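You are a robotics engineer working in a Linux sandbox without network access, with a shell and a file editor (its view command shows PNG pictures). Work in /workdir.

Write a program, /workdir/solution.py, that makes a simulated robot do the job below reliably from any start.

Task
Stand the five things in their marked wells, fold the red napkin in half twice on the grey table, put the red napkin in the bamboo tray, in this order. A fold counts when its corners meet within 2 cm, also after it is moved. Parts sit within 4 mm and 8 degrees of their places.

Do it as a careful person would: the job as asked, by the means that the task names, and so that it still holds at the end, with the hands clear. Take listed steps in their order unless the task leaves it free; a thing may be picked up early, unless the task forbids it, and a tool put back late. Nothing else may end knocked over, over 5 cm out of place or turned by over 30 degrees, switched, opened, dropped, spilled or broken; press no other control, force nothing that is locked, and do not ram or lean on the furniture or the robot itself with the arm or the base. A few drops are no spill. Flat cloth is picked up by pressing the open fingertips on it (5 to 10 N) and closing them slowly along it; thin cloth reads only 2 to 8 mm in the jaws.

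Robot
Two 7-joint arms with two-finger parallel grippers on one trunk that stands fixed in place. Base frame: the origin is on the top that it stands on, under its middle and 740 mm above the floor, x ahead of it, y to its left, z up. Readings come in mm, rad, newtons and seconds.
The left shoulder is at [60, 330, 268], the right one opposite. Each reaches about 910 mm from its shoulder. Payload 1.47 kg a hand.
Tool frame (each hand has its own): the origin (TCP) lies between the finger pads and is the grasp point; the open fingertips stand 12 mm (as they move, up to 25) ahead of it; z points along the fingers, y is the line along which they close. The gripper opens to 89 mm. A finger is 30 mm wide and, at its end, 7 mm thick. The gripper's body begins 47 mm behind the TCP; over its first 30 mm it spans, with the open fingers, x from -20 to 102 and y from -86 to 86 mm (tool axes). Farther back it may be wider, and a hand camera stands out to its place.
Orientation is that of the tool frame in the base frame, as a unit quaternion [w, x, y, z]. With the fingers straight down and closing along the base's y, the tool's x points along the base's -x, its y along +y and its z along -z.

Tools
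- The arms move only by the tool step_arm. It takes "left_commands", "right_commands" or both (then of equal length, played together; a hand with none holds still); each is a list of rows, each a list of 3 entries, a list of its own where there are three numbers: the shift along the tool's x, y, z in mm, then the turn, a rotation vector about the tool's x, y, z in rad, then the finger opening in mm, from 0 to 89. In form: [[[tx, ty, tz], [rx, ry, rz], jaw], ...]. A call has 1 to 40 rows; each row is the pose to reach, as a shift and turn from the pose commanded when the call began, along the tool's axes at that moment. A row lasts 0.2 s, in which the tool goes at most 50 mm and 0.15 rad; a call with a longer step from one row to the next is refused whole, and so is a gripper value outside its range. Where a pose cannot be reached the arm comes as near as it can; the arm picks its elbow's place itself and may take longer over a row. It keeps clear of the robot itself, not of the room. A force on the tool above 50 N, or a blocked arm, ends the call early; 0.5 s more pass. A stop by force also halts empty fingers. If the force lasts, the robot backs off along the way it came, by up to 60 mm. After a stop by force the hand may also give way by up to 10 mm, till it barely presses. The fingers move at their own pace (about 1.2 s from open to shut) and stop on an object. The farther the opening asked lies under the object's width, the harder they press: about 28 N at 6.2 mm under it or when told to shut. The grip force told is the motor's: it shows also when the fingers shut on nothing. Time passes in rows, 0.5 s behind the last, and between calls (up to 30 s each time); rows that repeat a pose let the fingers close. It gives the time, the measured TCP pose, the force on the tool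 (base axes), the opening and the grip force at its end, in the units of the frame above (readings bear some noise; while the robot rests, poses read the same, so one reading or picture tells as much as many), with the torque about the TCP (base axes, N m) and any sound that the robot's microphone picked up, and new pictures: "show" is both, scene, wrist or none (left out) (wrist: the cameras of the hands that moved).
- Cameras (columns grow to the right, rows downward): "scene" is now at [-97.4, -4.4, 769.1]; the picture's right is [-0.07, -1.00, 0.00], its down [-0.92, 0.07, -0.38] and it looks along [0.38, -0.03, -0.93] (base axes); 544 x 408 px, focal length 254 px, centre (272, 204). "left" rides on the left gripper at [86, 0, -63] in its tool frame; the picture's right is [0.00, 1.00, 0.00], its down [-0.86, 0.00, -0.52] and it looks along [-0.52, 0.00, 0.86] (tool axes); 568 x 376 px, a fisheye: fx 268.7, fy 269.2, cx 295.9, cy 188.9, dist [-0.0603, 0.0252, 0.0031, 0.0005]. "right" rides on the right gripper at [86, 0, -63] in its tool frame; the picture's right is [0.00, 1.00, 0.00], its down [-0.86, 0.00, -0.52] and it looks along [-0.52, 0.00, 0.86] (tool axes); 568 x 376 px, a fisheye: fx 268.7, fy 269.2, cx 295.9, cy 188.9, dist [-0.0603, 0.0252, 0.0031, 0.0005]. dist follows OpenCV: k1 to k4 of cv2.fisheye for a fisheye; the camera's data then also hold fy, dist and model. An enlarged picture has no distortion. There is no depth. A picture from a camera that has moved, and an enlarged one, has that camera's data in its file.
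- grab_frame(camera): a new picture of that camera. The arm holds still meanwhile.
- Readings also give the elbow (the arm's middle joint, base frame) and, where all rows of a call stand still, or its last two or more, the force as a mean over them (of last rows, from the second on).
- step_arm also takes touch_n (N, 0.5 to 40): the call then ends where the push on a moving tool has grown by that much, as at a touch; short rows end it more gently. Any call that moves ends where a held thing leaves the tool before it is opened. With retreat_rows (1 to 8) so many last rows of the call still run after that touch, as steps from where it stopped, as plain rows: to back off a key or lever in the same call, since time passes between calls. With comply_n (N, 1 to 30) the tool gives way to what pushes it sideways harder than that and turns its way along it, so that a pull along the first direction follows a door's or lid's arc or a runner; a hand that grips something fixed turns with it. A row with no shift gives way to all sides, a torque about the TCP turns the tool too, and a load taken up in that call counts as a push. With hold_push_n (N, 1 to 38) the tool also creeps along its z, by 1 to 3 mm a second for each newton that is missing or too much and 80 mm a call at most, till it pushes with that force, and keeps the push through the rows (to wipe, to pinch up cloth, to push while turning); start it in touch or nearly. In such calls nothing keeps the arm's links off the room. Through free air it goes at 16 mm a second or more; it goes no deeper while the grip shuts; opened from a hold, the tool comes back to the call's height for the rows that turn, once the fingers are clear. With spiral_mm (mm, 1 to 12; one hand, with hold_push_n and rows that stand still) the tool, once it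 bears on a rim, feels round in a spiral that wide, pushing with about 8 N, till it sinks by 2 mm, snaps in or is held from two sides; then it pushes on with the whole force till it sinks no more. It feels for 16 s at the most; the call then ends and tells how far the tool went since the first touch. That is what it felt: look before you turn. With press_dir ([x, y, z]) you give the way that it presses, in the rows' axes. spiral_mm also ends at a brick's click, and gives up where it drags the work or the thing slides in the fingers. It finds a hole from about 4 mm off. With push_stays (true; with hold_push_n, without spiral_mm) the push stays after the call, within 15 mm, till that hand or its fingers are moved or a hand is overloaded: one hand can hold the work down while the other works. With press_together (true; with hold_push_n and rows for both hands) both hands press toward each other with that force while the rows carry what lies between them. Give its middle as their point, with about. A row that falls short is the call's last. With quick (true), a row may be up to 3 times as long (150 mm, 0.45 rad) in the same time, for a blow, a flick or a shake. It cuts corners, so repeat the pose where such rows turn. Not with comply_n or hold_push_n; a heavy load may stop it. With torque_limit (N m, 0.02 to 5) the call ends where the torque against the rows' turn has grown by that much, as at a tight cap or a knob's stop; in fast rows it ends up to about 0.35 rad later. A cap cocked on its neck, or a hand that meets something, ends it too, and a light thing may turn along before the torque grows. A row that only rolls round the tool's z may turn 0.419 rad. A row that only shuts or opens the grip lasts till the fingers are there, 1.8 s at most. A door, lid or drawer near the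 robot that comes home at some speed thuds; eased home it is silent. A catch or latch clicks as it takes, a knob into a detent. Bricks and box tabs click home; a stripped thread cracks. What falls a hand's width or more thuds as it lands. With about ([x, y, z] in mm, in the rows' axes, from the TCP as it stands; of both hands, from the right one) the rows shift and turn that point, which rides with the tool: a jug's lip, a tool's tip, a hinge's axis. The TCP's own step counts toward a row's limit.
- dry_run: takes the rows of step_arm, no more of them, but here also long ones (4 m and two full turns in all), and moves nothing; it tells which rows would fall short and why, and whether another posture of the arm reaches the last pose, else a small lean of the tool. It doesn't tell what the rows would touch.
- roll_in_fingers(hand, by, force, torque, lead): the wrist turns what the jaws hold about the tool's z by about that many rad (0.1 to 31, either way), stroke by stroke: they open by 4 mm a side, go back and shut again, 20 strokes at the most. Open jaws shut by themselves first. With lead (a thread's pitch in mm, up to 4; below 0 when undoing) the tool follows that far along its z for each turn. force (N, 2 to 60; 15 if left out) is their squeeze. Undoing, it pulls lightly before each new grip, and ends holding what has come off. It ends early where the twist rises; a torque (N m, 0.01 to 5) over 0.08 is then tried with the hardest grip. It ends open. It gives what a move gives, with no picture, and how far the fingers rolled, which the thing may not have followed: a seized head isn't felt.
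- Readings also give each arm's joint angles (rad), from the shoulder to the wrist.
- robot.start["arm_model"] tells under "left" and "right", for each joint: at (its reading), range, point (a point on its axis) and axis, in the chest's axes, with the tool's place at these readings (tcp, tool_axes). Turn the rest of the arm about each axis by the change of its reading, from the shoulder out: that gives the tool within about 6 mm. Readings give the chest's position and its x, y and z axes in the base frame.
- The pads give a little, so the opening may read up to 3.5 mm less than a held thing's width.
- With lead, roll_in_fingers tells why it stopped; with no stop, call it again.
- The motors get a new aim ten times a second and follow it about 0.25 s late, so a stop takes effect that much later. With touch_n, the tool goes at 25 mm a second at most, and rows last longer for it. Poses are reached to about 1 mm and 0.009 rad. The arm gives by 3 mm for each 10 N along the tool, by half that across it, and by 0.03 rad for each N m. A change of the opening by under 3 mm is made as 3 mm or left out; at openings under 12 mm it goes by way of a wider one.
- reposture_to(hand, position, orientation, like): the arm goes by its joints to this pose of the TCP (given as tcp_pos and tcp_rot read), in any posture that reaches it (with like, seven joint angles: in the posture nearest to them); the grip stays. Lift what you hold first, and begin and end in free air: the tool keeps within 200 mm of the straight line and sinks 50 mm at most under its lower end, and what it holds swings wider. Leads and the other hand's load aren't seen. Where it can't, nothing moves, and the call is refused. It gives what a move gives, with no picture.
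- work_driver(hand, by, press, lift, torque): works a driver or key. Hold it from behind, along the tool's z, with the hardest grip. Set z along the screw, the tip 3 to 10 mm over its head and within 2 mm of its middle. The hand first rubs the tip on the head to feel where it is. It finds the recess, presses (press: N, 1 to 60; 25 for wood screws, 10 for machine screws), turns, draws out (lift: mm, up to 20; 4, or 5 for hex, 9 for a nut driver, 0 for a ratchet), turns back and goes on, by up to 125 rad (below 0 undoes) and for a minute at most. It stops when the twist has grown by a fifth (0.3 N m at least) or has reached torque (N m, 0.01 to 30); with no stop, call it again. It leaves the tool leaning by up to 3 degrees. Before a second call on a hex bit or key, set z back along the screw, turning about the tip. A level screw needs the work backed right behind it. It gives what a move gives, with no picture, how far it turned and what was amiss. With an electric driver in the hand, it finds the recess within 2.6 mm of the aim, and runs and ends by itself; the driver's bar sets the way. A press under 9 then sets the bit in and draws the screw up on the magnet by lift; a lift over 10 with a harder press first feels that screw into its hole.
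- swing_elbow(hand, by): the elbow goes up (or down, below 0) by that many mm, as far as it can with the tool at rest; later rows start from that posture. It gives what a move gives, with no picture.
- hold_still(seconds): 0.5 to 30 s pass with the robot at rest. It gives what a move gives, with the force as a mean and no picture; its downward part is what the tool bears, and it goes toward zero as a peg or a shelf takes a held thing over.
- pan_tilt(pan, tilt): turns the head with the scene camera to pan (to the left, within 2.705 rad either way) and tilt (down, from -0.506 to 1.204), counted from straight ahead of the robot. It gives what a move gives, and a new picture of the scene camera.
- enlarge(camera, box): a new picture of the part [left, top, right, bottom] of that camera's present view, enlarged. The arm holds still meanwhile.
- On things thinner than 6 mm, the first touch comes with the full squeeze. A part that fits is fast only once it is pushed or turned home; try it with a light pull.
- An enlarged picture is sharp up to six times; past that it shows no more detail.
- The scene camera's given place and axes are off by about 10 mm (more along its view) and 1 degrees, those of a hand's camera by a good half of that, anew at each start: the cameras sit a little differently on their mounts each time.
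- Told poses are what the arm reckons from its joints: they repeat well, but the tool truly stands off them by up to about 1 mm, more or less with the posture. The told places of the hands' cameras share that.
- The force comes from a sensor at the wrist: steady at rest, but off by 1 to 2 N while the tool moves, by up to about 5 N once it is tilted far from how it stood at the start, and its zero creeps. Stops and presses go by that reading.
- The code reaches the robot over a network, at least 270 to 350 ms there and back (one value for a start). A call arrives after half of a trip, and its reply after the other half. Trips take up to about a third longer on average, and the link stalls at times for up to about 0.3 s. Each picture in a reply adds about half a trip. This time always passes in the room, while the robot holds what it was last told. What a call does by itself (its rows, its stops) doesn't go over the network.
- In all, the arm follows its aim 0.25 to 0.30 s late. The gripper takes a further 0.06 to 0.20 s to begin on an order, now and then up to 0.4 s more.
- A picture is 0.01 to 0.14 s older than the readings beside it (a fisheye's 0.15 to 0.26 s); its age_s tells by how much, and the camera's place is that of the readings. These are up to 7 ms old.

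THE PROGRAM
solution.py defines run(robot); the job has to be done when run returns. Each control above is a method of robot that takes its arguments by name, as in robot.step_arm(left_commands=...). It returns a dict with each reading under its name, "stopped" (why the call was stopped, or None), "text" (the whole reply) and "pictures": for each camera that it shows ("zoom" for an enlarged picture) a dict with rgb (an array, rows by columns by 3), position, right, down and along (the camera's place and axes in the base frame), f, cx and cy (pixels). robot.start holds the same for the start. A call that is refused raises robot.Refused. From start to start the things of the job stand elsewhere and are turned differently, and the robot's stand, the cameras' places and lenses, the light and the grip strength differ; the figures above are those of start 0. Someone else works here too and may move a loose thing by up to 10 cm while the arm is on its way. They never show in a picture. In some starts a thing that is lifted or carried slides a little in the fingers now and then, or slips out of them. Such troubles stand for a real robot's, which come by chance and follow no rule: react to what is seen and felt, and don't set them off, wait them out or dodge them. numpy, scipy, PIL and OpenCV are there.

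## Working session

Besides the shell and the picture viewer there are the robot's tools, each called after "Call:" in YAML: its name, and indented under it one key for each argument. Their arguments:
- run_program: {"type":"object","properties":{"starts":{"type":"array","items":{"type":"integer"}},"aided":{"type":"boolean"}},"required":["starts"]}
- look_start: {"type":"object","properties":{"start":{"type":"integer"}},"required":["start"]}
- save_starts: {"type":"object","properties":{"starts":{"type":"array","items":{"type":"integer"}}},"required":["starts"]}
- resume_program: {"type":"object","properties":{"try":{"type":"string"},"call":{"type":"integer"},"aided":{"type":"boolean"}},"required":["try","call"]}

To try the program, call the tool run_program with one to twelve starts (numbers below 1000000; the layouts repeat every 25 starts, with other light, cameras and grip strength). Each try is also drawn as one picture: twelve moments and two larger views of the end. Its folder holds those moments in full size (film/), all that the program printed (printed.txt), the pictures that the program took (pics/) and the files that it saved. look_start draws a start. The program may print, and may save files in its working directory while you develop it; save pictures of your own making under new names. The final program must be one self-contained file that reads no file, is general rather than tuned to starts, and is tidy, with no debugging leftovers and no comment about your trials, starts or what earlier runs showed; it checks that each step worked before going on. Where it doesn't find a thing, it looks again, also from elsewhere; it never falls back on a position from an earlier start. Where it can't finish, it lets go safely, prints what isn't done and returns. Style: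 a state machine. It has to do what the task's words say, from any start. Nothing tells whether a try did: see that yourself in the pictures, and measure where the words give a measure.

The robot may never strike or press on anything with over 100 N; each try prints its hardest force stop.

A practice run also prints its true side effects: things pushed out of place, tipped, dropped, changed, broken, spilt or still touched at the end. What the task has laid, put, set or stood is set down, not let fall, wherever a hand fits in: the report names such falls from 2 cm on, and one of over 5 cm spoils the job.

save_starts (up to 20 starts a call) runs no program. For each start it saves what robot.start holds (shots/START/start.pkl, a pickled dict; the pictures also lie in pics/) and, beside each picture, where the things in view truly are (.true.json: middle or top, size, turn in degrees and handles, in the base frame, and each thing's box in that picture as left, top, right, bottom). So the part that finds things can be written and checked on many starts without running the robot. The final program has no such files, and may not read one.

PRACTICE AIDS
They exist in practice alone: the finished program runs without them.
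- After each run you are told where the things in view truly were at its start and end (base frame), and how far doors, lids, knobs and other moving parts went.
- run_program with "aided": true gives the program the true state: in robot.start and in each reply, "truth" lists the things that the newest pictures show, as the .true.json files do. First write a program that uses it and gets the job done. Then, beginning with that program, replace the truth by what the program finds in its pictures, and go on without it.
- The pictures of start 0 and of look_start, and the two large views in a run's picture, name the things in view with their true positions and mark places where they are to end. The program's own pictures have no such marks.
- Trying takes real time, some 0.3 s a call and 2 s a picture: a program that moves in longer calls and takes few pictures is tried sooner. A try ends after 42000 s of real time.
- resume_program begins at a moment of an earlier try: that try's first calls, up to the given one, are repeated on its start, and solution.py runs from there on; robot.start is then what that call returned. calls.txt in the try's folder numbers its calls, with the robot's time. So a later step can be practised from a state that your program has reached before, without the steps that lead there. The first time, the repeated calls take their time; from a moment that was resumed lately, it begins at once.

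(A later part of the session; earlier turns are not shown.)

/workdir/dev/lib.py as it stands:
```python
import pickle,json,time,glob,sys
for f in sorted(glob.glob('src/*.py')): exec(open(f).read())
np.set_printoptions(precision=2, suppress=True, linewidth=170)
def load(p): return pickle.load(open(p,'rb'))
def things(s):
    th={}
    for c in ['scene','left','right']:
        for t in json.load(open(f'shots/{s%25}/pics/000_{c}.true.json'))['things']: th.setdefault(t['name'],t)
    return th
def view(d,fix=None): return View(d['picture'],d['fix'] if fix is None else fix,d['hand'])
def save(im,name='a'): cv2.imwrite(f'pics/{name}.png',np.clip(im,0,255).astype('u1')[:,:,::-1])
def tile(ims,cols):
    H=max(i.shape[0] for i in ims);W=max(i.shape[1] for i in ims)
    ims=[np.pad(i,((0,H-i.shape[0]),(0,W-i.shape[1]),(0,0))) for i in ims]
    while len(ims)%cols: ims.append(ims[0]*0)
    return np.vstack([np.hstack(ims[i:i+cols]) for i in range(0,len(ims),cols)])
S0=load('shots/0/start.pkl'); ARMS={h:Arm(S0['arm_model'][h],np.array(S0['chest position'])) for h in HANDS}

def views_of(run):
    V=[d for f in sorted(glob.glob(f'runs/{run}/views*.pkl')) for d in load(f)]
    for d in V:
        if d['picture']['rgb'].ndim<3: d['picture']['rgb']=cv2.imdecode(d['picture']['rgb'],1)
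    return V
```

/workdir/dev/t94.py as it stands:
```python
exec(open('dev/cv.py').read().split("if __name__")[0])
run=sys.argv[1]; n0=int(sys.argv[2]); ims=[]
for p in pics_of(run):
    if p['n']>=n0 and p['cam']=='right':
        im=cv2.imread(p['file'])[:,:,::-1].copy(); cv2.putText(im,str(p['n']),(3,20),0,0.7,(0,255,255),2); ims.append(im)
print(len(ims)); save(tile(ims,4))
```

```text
truly, parts that move: red mailer left inner wall turns from 90 (shut) to 0 (open) degrees: 0 at the start, 0 to 0 on the way, 0 at the end; red mailer left front ear turns from 90 (shut) to 0 (open) degrees: -0 at the start, -0 to -0 on the way, -0 at the end; red mailer left lid wing turns from 90 (shut) to 0 (open) degrees: 0 at the start, 0 to 0 on the way, 0 at the end; red mailer back wall turns from 90 (shut) to 0 (open) degrees: -0 at the start, -0 to -0 on the way, -0 at the end; red mailer lid turns from 90 (shut) to 0 (open) degrees: -0 at the start, -0 to -0 on the way, -0 at the end; red mailer right back ear turns from 90 (shut) to 0 (open) degrees: 0 at the start, 0 to 0 on the way, 0 at the end; red mailer left wall top turns from 90 (shut) to 0 (open) degrees: 0 at the start, 0 to 0 on the way, 0 at the end; red mailer left outer wall turns from 90 (shut) to 0 (open) degrees: -0 at the start, -0 to -0 on the way, -0 at the end
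The job is done.

start 114: the program ran to its end; ended at 2447 s after 1038 calls; force stops 0; side effects: none; picture: runs/068_start114/film.png
truly, at the start (base frame, mm): salt shaker middle [227.0, -360.0, 32.0], turned -15.0 degrees; pepper shaker middle [329.0, -342.0, 32.0], turned -91.0 degrees; oil cruet middle [410.0, -435.0, 38.0], turned 173.0 degrees; toothpick case middle [338.0, -393.0, 36.0], turned 178.0 degrees; water cup middle [231.0, -272.0, 36.0], turned -147.0 degrees; red napkin middle [250.0, -139.0, 19.0], its own corners [[218.0, -178.0, 1.0], [135.0, -112.0, 23.0], [194.0, -50.0, 1.0], [373.0, -195.0, 1.0]], 32% lying open; grey table top [153.0, -65.0, 0.0], turned -90.0 degrees; taste tray top [341.0, 220.0, 5.0], turned 90.0 degrees; hand grip middle [285.0, -610.0, 6.0], turned 90.0 degrees; seed catcher middle [285.0, -705.0, 10.0], turned 90.0 degrees; cap nut middle [195.0, -605.0, 9.0], turned -90.0 degrees; bamboo tray middle [301.0, 220.0, 10.0], turned 90.0 degrees; juice cup middle [285.0, -795.0, 20.0], turned 90.0 degrees; crossbar middle [205.0, -735.0, 9.0], turned 90.0 degrees
truly, at the end (base frame, mm): salt shaker middle [189.0, 120.0, 37.0], turned 26.0 degrees; pepper shaker middle [190.0, 167.0, 37.0], turned -57.0 degrees; oil cruet middle [189.0, 213.0, 43.0], turned -139.0 degrees; toothpick case middle [190.0, 258.0, 41.0], turned -139.0 degrees; water cup middle [190.0, 310.0, 41.0], turned -135.0 degrees; red napkin middle [445.0, -50.0, 2.0], its own corners [[523.0, -133.0, 1.0], [510.0, -127.0, -1.0], [517.0, -130.0, 0.0], [529.0, -125.0, -9.0]], 27% lying open; grey table top [153.0, -65.0, 0.0], turned -90.0 degrees; taste tray top [341.0, 220.0, 5.0], turned 90.0 degrees; bamboo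 tray middle [301.0, 220.0, 10.0], turned 90.0 degrees
truly, parts that move: red mailer left outer wall turns from 90 (shut) to 0 (open) degrees: -0 at the start, -0 to -0 on the way, -0 at the end; red mailer left front ear turns from 90 (shut) to 0 (open) degrees: -0 at the start, -0 to -0 on the way, -0 at the end; red mailer left inner wall turns from 90 (shut) to 0 (open) degrees: 0 at the start, 0 to 0 on the way, 0 at the end; red mailer back wall turns from 90 (shut) to 0 (open) degrees: -0 at the start, -0 to -0 on the way, -0 at the end; red mailer left lid wing turns from 90 (shut) to 0 (open) degrees: 0 at the start, 0 to 0 on the way, 0 at the end; red mailer lid turns from 90 (shut) to 0 (open) degrees: -0 at the start, -0 to -0 on the way, -0 at the end; red mailer left wall top turns from 90 (shut) to 0 (open) degrees: 0 at the start, 0 to 0 on the way, 0 at the end; red mailer left back ear turns from 90 (shut) to 0 (open) degrees: 0 at the start, 0 to 0 on the way, 0 at the end
Trouble: the napkin is not where it was seen
Trouble: the napkin's layers are not in the fingers
Trouble: the napkin's layers are not in the fingers
Trouble: the napkin's layers are not in the fingers
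Trouble: the napkin's layers are not in the fingers
Trouble: the napkin's layers are not in the fingers
Trouble: the napkin's layers are not in the fingers
Trouble: the napkin's layers are not in the fingers
Trouble: the napkin's layers are not in the fingers
Trouble: the napkin's layers are not in the fingers
Trouble: the napkin's layers are not in the fingers
Trouble: the napkin's layers are not in the fingers
Trouble: the napkin's layers are not in the fingers
Trouble: the napkin's layers are not in the fingers
Not done: the napkin is not in the tray.

start 115: the program ran to its end; ended at 787 s after 338 calls; force stops 0; side effects: none; picture: runs/068_start115/film.png
truly, at the start (base frame, mm): salt shaker middle [447.0, -479.0, 32.0], turned 35.0 degrees; pepper shaker middle [285.0, -352.0, 32.0], turned -36.0 degrees; oil cruet middle [382.0, -396.0, 38.0], turned -89.0 degrees; toothpick case middle [430.0, -337.0, 36.0], turned 3.0 degrees; water cup middle [150.0, -222.0, 36.0], turned -63.0 degrees; red napkin middle [281.0, -102.0, 20.0], its own corners [[247.0, -151.0, 1.0], [180.0, -69.0, 16.0], [289.0, 33.0, 1.0], [349.0, -169.0, 1.0]], 31% lying open; grey table top [153.0, -65.0, 0.0], turned -90.0 degrees; taste tray top [341.0, 220.0, 5.0], turned 90.0 degrees; hand grip middle [285.0, -610.0, 6.0], turned 90.0 degrees; cap nut middle [195.0, -605.0, 9.0], turned -90.0 degrees; seed catcher middle [285.0, -705.0, 10.0], turned 90.0 degrees; bamboo tray middle [301.0, 220.0, 10.0], turned 90.0 degrees; crossbar middle [205.0, -735.0, 9.0], turned 90.0 degrees; juice cup middle [285.0, -795.0, 20.0], turned 90.0 degrees; star nut middle [148.0, -725.0, 9.0], turned -90.0 degrees
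truly, at the end (base frame, mm): salt shaker middle [189.0, 120.0, 37.0], turned 86.0 degrees; pepper shaker middle [188.0, 167.0, 37.0], turned -1.0 degrees; oil cruet middle [188.0, 215.0, 43.0], turned -30.0 degrees; toothpick case middle [188.0, 260.0, 41.0], turned -14.0 degrees; water cup middle [189.0, 310.0, 41.0], turned -99.0 degrees; red napkin middle [339.0, 198.0, 7.0], its own corners [[423.0, 119.0, 9.0], [411.0, 120.0, 12.0], [422.0, 122.0, 6.0], [419.0, 120.0, 6.0]], 26% lying open; grey table top [153.0, -65.0, 0.0], turned -90.0 degrees; taste tray top [341.0, 220.0, 5.0], turned 90.0 degrees; red mailer left outer wall middle [345.0, 641.0, 2.0], turned to -0.0 degrees (shut 90.0, open 0.0); red mailer left wall top middle [345.0, 607.0, 2.0], turned to 0.0 degrees (shut 90.0, open 0.0); red mailer left front ear middle [426.0, 652.0, 2.0], turned to -0.0 degrees (shut 90.0, open 0.0); red mailer left inner wall middle [345.0, 574.0, 2.0], turned to 0.0 degrees (shut 90.0, open 0.0); red mailer left back ear middle [263.0, 652.0, 2.0], turned to 0.0 degrees (shut 90.0, open 0.0); red mailer middle [345.0, 760.0, 2.0], turned 90.0 degrees; red mailer front wall middle [427.0, 760.0, 2.0], turned to 0.0 degrees (shut 90.0, open 0.0); red mailer back wall middle [261.0, 760.0, 2.0], turned to -0.0 degrees (shut 90.0, open 0.0)
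truly, parts that move: red mailer left outer wall turns from 90 (shut) to 0 (open) degrees: -0 at the start, -0 to -0 on the way, -0 at the end; red mailer left wall top turns from 90 (shut) to 0 (open) degrees: 0 at the start, 0 to 0 on the way, 0 at the end; red mailer left front ear turns from 90 (shut) to 0 (open) degrees: -0 at the start, -0 to -0 on the way, -0 at the end; red mailer left inner wall turns from 90 (shut) to 0 (open) degrees: 0 at the start, 0 to 0 on the way, 0 at the end; red mailer front wall turns from 90 (shut) to 0 (open) degrees: 0 at the start, 0 to 0 on the way, 0 at the end; red mailer back wall turns from 90 (shut) to 0 (open) degrees: -0 at the start, -0 to -0 on the way, -0 at the end; red mailer left lid wing turns from 90 (shut) to 0 (open) degrees: 0 at the start, 0 to 0 on the way, 0 at the end; red mailer left back ear turns from 90 (shut) to 0 (open) degrees: 0 at the start, 0 to 0 on the way, 0 at the end
The job is done.

start 116: the program ran to its end; ended at 1734 s after 731 calls; force stops 0; side effects: none; picture: runs/068_start116/film.png
truly, at the start (base frame, mm): salt shaker middle [186.0, -168.0, 32.0], turned 30.0 degrees; pepper shaker middle [420.0, -394.0, 32.0], turned 86.0 degrees; oil cruet middle [346.0, -354.0, 38.0], turned 132.0 degrees; toothpick case middle [205.0, -378.0, 36.0], turned 76.0 degrees; water cup middle [375.0, -237.0, 36.0], turned 92.0 degrees; red napkin middle [321.0, -29.0, 20.0], its own corners [[302.0, -73.0, 1.0], [213.0, -13.0, 23.0], [289.0, 76.0, 1.0], [450.0, -89.0, 4.0]], 30% lying open; grey table top [153.0, -15.0, 0.0], turned -90.0 degrees; taste tray top [341.0, 270.0, 5.0], turned 90.0 degrees; hand grip middle [285.0, -560.0, 6.0], turned 90.0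 degrees; seed catcher middle [285.0, -655.0, 10.0], turned 90.0 degrees; cap nut middle [195.0, -555.0, 9.0], turned -90.0 degrees; juice cup middle [285.0, -745.0, 20.0], turned 90.0 degrees; crossbar middle [205.0, -685.0, 9.0], turned 90.0 degrees; star nut middle [148.0, -675.0, 9.0], turned -90.0 degrees
truly, at the end (base frame, mm): salt shaker middle [188.0, 170.0, 37.0], turned 11.0 degrees; pepper shaker middle [189.0, 216.0, 37.0], turned 128.0 degrees; oil cruet middle [189.0, 265.0, 43.0], turned 175.0 degrees; toothpick case middle [189.0, 310.0, 41.0], turned 130.0 degrees; water cup middle [188.0, 361.0, 41.0], turned 106.0 degrees; red napkin middle [336.0, 246.0, 8.0], its own corners [[416.0, 171.0, 7.0], [422.0, 171.0, 8.0], [411.0, 167.0, 9.0], [414.0, 171.0, 6.0]], 27% lying open; grey table top [153.0, -15.0, 0.0], turned -90.0 degrees; taste tray top [341.0, 270.0, 5.0], turned 90.0 degrees; red mailer left wall top middle [345.0, 657.0, 2.0], turned to 0.0 degrees (shut 90.0, open 0.0); red mailer left inner wall middle [345.0, 624.0, 2.0], turned to 0.0 degrees (shut 90.0, open 0.0); red mailer left outer wall middle [345.0, 691.0, 2.0], turned to -0.0 degrees (shut 90.0, open 0.0); red mailer left front ear middle [426.0, 702.0, 2.0], turned to -0.0 degrees (shut 90.0, open 0.0); sea salt tin middle [301.0, 525.0, 9.0], turned 176.0 degrees; red mailer left back ear middle [263.0, 702.0, 2.0], turned to 0.0 degrees (shut 90.0, open 0.0); red mailer middle [345.0, 810.0, 2.0], turned 90.0 degrees; red mailer front wall middle [427.0, 810.0, 2.0], turned to 0.0 degrees (shut 90.0, open 0.0)
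truly, parts that move: red mailer left inner wall turns from 90 (shut) to 0 (open) degrees: 0 at the start, 0 to 0 on the way, 0 at the end; red mailer left wall top turns from 90 (shut) to 0 (open) degrees: 0 at the start, 0 to 0 on the way, 0 at the end; red mailer left outer wall turns from 90 (shut) to 0 (open) degrees: -0 at the start, -0 to -0 on the way, -0 at the end; red mailer left front ear turns from 90 (shut) to 0 (open) degrees: -0 at the start, -0 to -0 on the way, -0 at the end; red mailer front wall turns from 90 (shut) to 0 (open) degrees: 0 at the start, 0 to 0 on the way, 0 at the end; red mailer left lid wing turns from 90 (shut) to 0 (open) degrees: 0 at the start, 0 to 0 on the way, 0 at the end; red mailer left back ear turns from 90 (shut) to 0 (open) degrees: 0 at the start, 0 to 0 on the way, 0 at the end
Trouble: stopped in row 5 (right hand): the held thing left the tool; the commanded pose is now the measured one
The job is done.

start 117: the program ran to its end; ended at 872 s after 372 calls; force stops 0; side effects: none; picture: runs/068_start117/film.png
truly, at the start (base frame, mm): salt shaker middle [430.0, -211.0, 32.0], turned 27.0 degrees; pepper shaker middle [216.0, -187.0, 32.0], turned 47.0 degrees; oil cruet middle [359.0, -304.0, 38.0], turned 61.0 degrees; toothpick case middle [475.0, -420.0, 36.0], turned -155.0 degrees; water cup middle [393.0, -393.0, 36.0], turned 111.0 degrees; red napkin middle [312.0, -84.0, 18.0], its own corners [[287.0, -110.0, 1.0], [208.0, -35.0, 29.0], [278.0, 32.0, 1.0], [425.0, -142.0, 1.0]], 32% lying open; grey table top [153.0, -15.0, 0.0], turned -90.0 degrees; taste tray top [341.0, 270.0, 5.0], turned 90.0 degrees; hand grip middle [285.0, -560.0, 6.0], turned 90.0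 degrees; seed catcher middle [285.0, -655.0, 10.0], turned 90.0 degrees; cap nut middle [195.0, -555.0, 9.0], turned -90.0 degrees; bamboo tray middle [301.0, 270.0, 10.0], turned 90.0 degrees; juice cup middle [285.0, -745.0, 20.0], turned 90.0 degrees; crossbar middle [205.0, -685.0, 9.0], turned 90.0 degrees
truly, at the end (base frame, mm): salt shaker middle [189.0, 169.0, 37.0], turned 40.0 degrees; pepper shaker middle [189.0, 217.0, 37.0], turned 36.0 degrees; oil cruet middle [189.0, 264.0, 43.0], turned 87.0 degrees; toothpick case middle [188.0, 309.0, 41.0], turned -113.0 degrees; water cup middle [188.0, 360.0, 41.0], turned 153.0 degrees; red napkin middle [342.0, 248.0, 7.0], its own corners [[415.0, 167.0, 12.0], [421.0, 171.0, 6.0], [421.0, 170.0, 7.0], [423.0, 176.0, 7.0]], 26% lying open; grey table top [153.0, -15.0, 0.0], turned -90.0 degrees; taste tray top [341.0, 270.0, 5.0], turned 90.0 degrees; red mailer left inner wall middle [345.0, 624.0, 2.0], turned to 0.0 degrees (shut 90.0, open 0.0); red mailer left wall top middle [345.0, 657.0, 2.0], turned to 0.0 degrees (shut 90.0, open 0.0); red mailer left outer wall middle [345.0, 691.0, 2.0], turned to -0.0 degrees (shut 90.0, open 0.0); red mailer left front ear middle [426.0, 702.0, 2.0], turned to -0.0 degrees (shut 90.0, open 0.0); sea salt tin middle [301.0, 525.0, 9.0], turned 176.0 degrees; red mailer left back ear middle [263.0, 702.0, 2.0], turned to 0.0 degrees (shut 90.0, open 0.0); red mailer middle [345.0, 810.0, 2.0], turned 90.0 degrees; red mailer front wall middle [427.0, 810.0, 2.0], turned to 0.0 degrees (shut 90.0, open 0.0)
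truly, parts that move: red mailer left inner wall turns from 90 (shut) to 0 (open) degrees: 0 at the start, 0 to 0 on the way, 0 at the end; red mailer left wall top turns from 90 (shut) to 0 (open) degrees: 0 at the start, 0 to 0 on the way, 0 at the end; red mailer left outer wall turns from 90 (shut) to 0 (open) degrees: -0 at the start, -0 to -0 on the way, -0 at the end; red mailer left front ear turns from 90 (shut) to 0 (open) degrees: -0 at the start, -0 to -0 on the way, -0 at the end; red mailer left back ear turns from 90 (shut) to 0 (open) degrees: 0 at the start, 0 to 0 on the way, 0 at the end; red mailer front wall turns from 90 (shut) to 0 (open) degrees: 0 at the start, 0 to 0 on the way, 0 at the end
The job is done.

start 118: the program ran to its end; ended at 806 s after 340 calls; force stops 0; side effects: none; picture: runs/068_start118/film.png
truly, at the start (base frame, mm): salt shaker middle [440.0, -320.0, 32.0], turned -139.0 degrees; pepper shaker middle [457.0, -425.0, 32.0], turned 130.0 degrees; oil cruet middle [347.0, -340.0, 38.0], turned -45.0 degrees; toothpick case middle [406.0, -230.0, 36.0], turned -31.0 degrees; water cup middle [211.0, -404.0, 36.0], turned -60.0 degrees; red napkin middle [330.0, -41.0, 18.0], its own corners [[300.0, -71.0, 1.0], [216.0, -1.0, 23.0], [323.0, 92.0, 1.0], [412.0, -85.0, 1.0]], 33% lying open; grey table top [154.0, -15.0, 0.0], turned -90.0 degrees; taste tray top [340.0, 270.0, 5.0], turned 90.0 degrees; spacer tube middle [86.0, -705.0, 53.0], turned 90.0 degrees; press spindle middle [86.0, -650.0, 49.0], turned 90.0 degrees; crossbar middle [206.0, -685.0, 9.0], turned 90.0 degrees; spacer tube middle [86.0, -755.0, 53.0], turned 90.0 degrees; juice cup middle [286.0, -745.0,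 20.0], turned 90.0 degrees; seed catcher middle [285.0, -655.0, 10.0], turned 90.0 degrees; star nut middle [149.0, -675.0, 9.0], turned -90.0 degrees; star nut middle [149.0, -750.0, 9.0], turned -90.0 degrees
truly, at the end (base frame, mm): salt shaker middle [189.0, 171.0, 37.0], turned -110.0 degrees; pepper shaker middle [189.0, 217.0, 37.0], turned 175.0 degrees; oil cruet middle [188.0, 265.0, 43.0], turned -6.0 degrees; toothpick case middle [188.0, 311.0, 41.0], turned -12.0 degrees; water cup middle [188.0, 362.0, 41.0], turned -8.0 degrees; red napkin middle [338.0, 248.0, 7.0], its own corners [[422.0, 170.0, 10.0], [411.0, 170.0, 10.0], [422.0, 175.0, 6.0], [423.0, 171.0, 9.0]], 27% lying open; grey table top [154.0, -15.0, 0.0], turned -90.0 degrees; taste tray top [340.0, 271.0, 5.0], turned 90.0 degrees; red mailer left wall top middle [344.0, 657.0, 2.0], turned to 0.0 degrees (shut 90.0, open 0.0); red mailer left inner wall middle [344.0, 624.0, 2.0], turned to 0.0 degrees (shut 90.0, open 0.0); red mailer left outer wall middle [344.0, 691.0, 2.0], turned to -0.0 degrees (shut 90.0, open 0.0); red mailer left front ear middle [426.0, 702.0, 2.0], turned to -0.0 degrees (shut 90.0, open 0.0); sea salt tin middle [301.0, 525.0, 9.0], turned 176.0 degrees; red mailer left back ear middle [263.0, 702.0, 2.0], turned to 0.0 degrees (shut 90.0, open 0.0); red mailer middle [344.0, 810.0, 2.0], turned 90.0 degrees; red mailer front wall middle [427.0, 810.0, 2.0], turned to 0.0 degrees (shut 90.0, open 0.0)
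truly, parts that move: red mailer left inner wall turns from 90 (shut) to 0 (open) degrees: 0 at the start, 0 to 0 on the way, 0 at the end; red mailer left front ear turns from 90 (shut) to 0 (open) degrees: -0 at the start, -0 to -0 on the way, -0 at the end; red mailer left lid wing turns from 90 (shut) to 0 (open) degrees: 0 at the start, 0 to 0 on the way, 0 at the end; red mailer back wall turns from 90 (shut) to 0 (open) degrees: -0 at the start, -0 to -0 on the way, -0 at the end; red mailer lid turns from 90 (shut) to 0 (open) degrees: -0 at the start, -0 to -0 on the way, -0 at the end; red mailer left wall top turns from 90 (shut) to 0 (open) degrees: 0 at the start, 0 to 0 on the way, 0 at the end; red mailer left outer wall turns from 90 (shut) to 0 (open) degrees: -0 at the start, -0 to -0 on the way, -0 at the end; red mailer left back ear turns from 90 (shut) to 0 (open) degrees: 0 at the start, 0 to 0 on the way, 0 at the end
The job is done.
```

```bash
cd /workdir; ls -l --time-style=full-iso runs/068_*/printed.txt | cut -c30-; python3 - <<'E'
import numpy as np
C={107:[[410,165,7],[254,325,6],[406,173,6],[421,167,6]],108:[[423,170,11],[413,166,11],[421,172,6],[420,173,9]],109:[[426,171,6],[429,174,8],[424,171,13],[428,173,6]],110:[[422,176,10],[408,167,11],[421,176,6],[419,170,6]],111:[[423,118,9],[410,118,10],[424,125,6],[422,120,8]],112:[[421,169,8],[411,175,11],[419,179,6],[417,173,6]],113:[[418,169,11],[419,172,6],[417,175,7],[420,172,6]],114:[[523,-133,1],[510,-127,-1],[517,-130,0],[529,-125,-9]],115:[[423,119,9],[411,120,12],[422,122,6],[419,120,6]],116:[[416,171,7],[422,171,8],[411,167,9],[414,171,6]],117:[[415,167,12],[421,171,6],[421,170,7],[423,176,7]],118:[[422,170,10],[411,170,10],[422,175,6],[423,171,9]]}
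for k,c in C.items(): c=np.array(c,float); print(k,np.linalg.norm(c[:,None]-c,axis=-1).max().round(1))
E
python3 dev/cv.py 068_start107 0 6; cp pics/a.png pics/b.png; python3 dev/t94.py 068_start107 350
```

```text
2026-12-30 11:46:31.076568314 +0000 runs/068_start107/printed.txt
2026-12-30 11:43:25.320560480 +0000 runs/068_start108/printed.txt
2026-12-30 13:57:10.420898965 +0000 runs/068_start109/printed.txt
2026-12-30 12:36:05.128693755 +0000 runs/068_start110/printed.txt
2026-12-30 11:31:58.204531498 +0000 runs/068_start111/printed.txt
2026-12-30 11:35:28.812540381 +0000 runs/068_start112/printed.txt
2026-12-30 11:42:04.844557085 +0000 runs/068_start113/printed.txt
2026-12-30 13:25:44.695254528 +0000 runs/068_start114/printed.txt
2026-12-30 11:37:02.064544314 +0000 runs/068_start115/printed.txt
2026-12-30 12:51:37.020733061 +0000 runs/068_start116/printed.txt
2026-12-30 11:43:00.628559438 +0000 runs/068_start117/printed.txt
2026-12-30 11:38:18.648547545 +0000 runs/068_start118/printed.txt
107 229.9
108 11.2
109 8.3
110 16.7
111 16.2
112 12.0
113 7.3
114 20.7
115 12.7
116 11.7
117 13.0
118 12.7
16
```

View /workdir/pics/a.png

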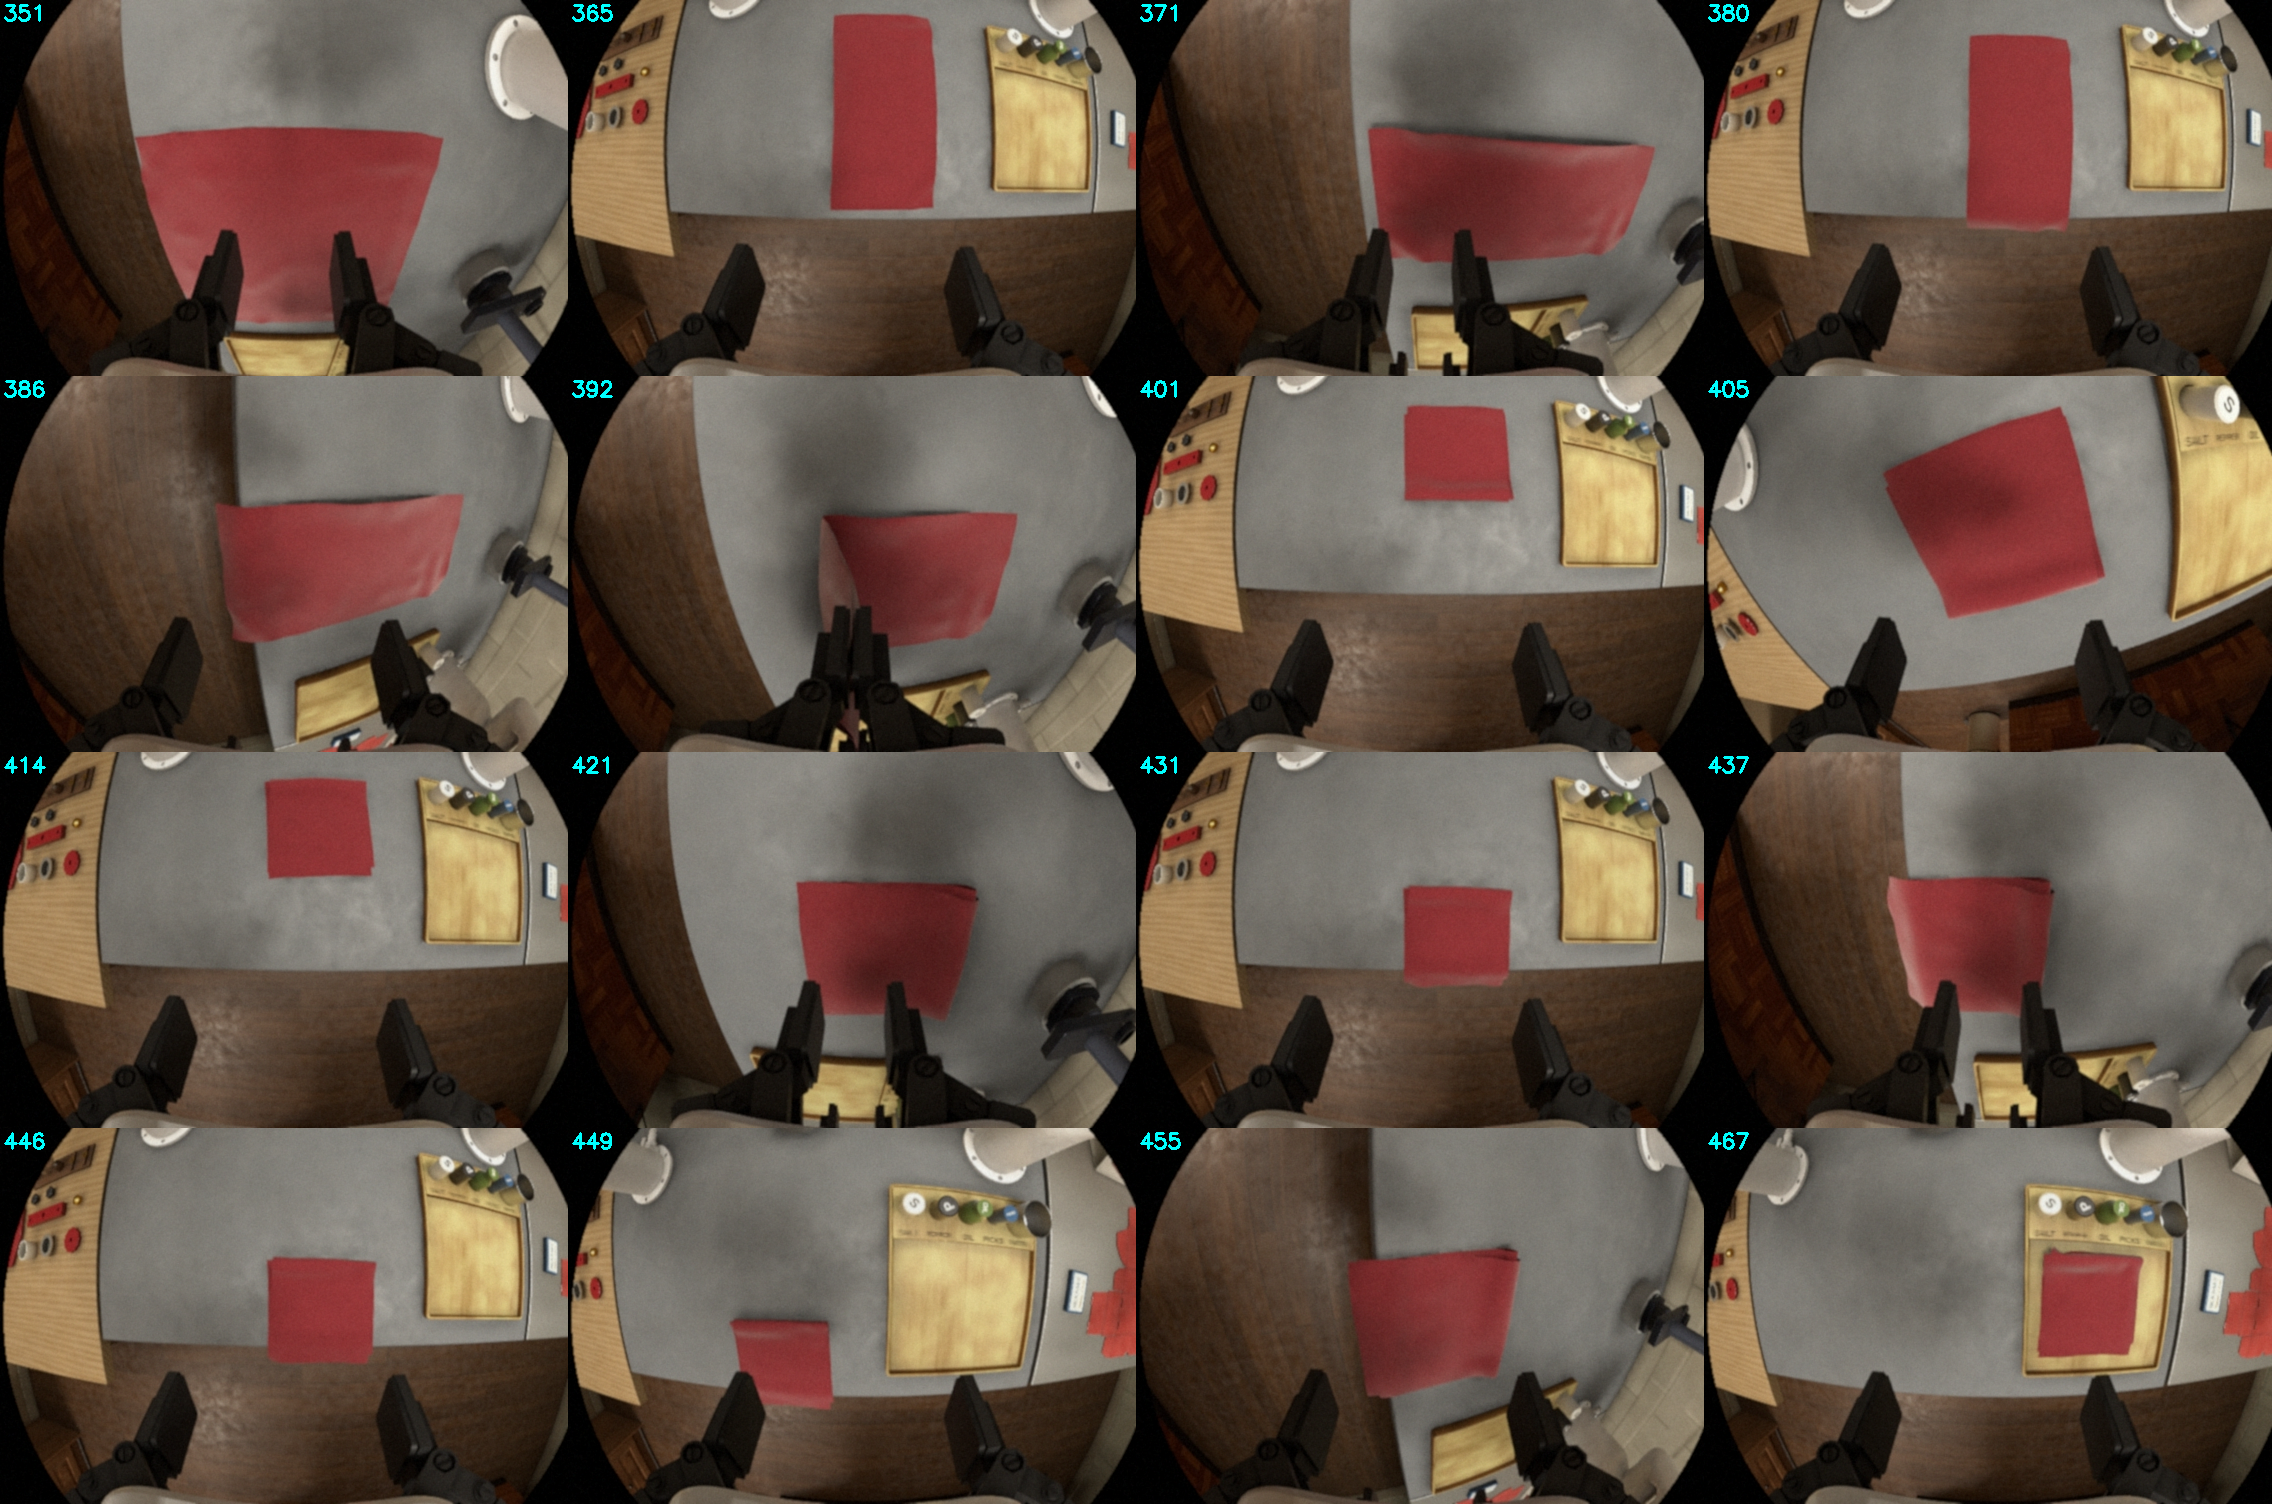

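```bash
cd /workdir; python3 dev/cv.py 068_start114 0 9; cp pics/a.png pics/b.png; python3 dev/cv.py 068_start109 0 9; for f in runs/06[456]*/log.txt; do awk -v f=$f '/^STATE/&&!/survey/{st=$2} st=="stow"&&/SNAP scooped/{s=$0; sub(/.*max/,"max",s); printf "%s %s | ", substr(f,6,11), s} END{print ""}' $f; done | grep -v '^$' | cut -c1-330
```

```text
064_start62 max 10.0 [3.1, 4.1] | 
064_start63 max 30.0 [3.1, 2.0] | 064_start63 max 24.0 [3.7, 12.9] | 064_start63 max 35.0 [2.4, 2.4] | 064_start63 max 22.0 [2.4, 4.4] | 064_start63 max 27.0 [2.0, 4.1] | 064_start63 max 35.0 [2.7, 2.4] | 064_start63 max 30.0 [3.1, 3.7] | 
064_start64 max 31.0 [4.0, 4.0] | 
064_start67 max 13.0 [3.2, 3.8] | 
064_start68 max 11.0 [3.2, 4.3] | 
064_start69 max 21.0 [3.2, 3.6] | 
064_start70 max 14.0 [3.1, 3.6] | 
065_start72 max 8.0 [3.2, 3.5] | 
065_start73 max 9.0 [4.1, 3.1] | 
065_start74 max 19.0 [3.6, 3.6] | 
065_start76 max 8.0 [3.2, 4.0] | 
065_start77 max 31.0 [13.6, 3.6] | 065_start77 max 34.0 [10.8, 11.2] | 065_start77 max 70.0 [0.0, 4.0] | 065_start77 max 74.0 [11.2, 2.4] | 065_start77 max 65.0 [4.0, 3.2] | 
065_start78 max 18.0 [8.7, 3.7] | 065_start78 max 56.0 [13.6, 4.0] | 065_start78 max 70.0 [13.3, 4.0] | 
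065_start79 max 9.0 [3.2, 3.2] | 
065_start80 max 18.0 [4.0, 3.1] | 
065_start81 max 33.0 [3.8, 3.8] | 
065_start82 max 5.0 [11.2, 4.0] | 065_start82 max 20.0 [11.6, 13.5] | 065_start82 max 56.0 [3.3, 3.3] | 
066_start83 max 13.0 [3.3, 3.3] | 
066_start84 max 11.0 [10.4, 3.3] | 
066_start85 max 11.0 [3.2, 3.2] | 
066_start87 max 10.0 [3.5, 3.2] | 
066_start88 max 10.0 [3.6, 4.0] | 
066_start90 max 22.0 [3.1, 3.1] | 
066_start91 max 11.0 [3.2, 3.6] | 
066_start92 max 10.0 [3.2, 4.0] | 
066_start93 max 14.0 [3.2, 3.2] | 
```

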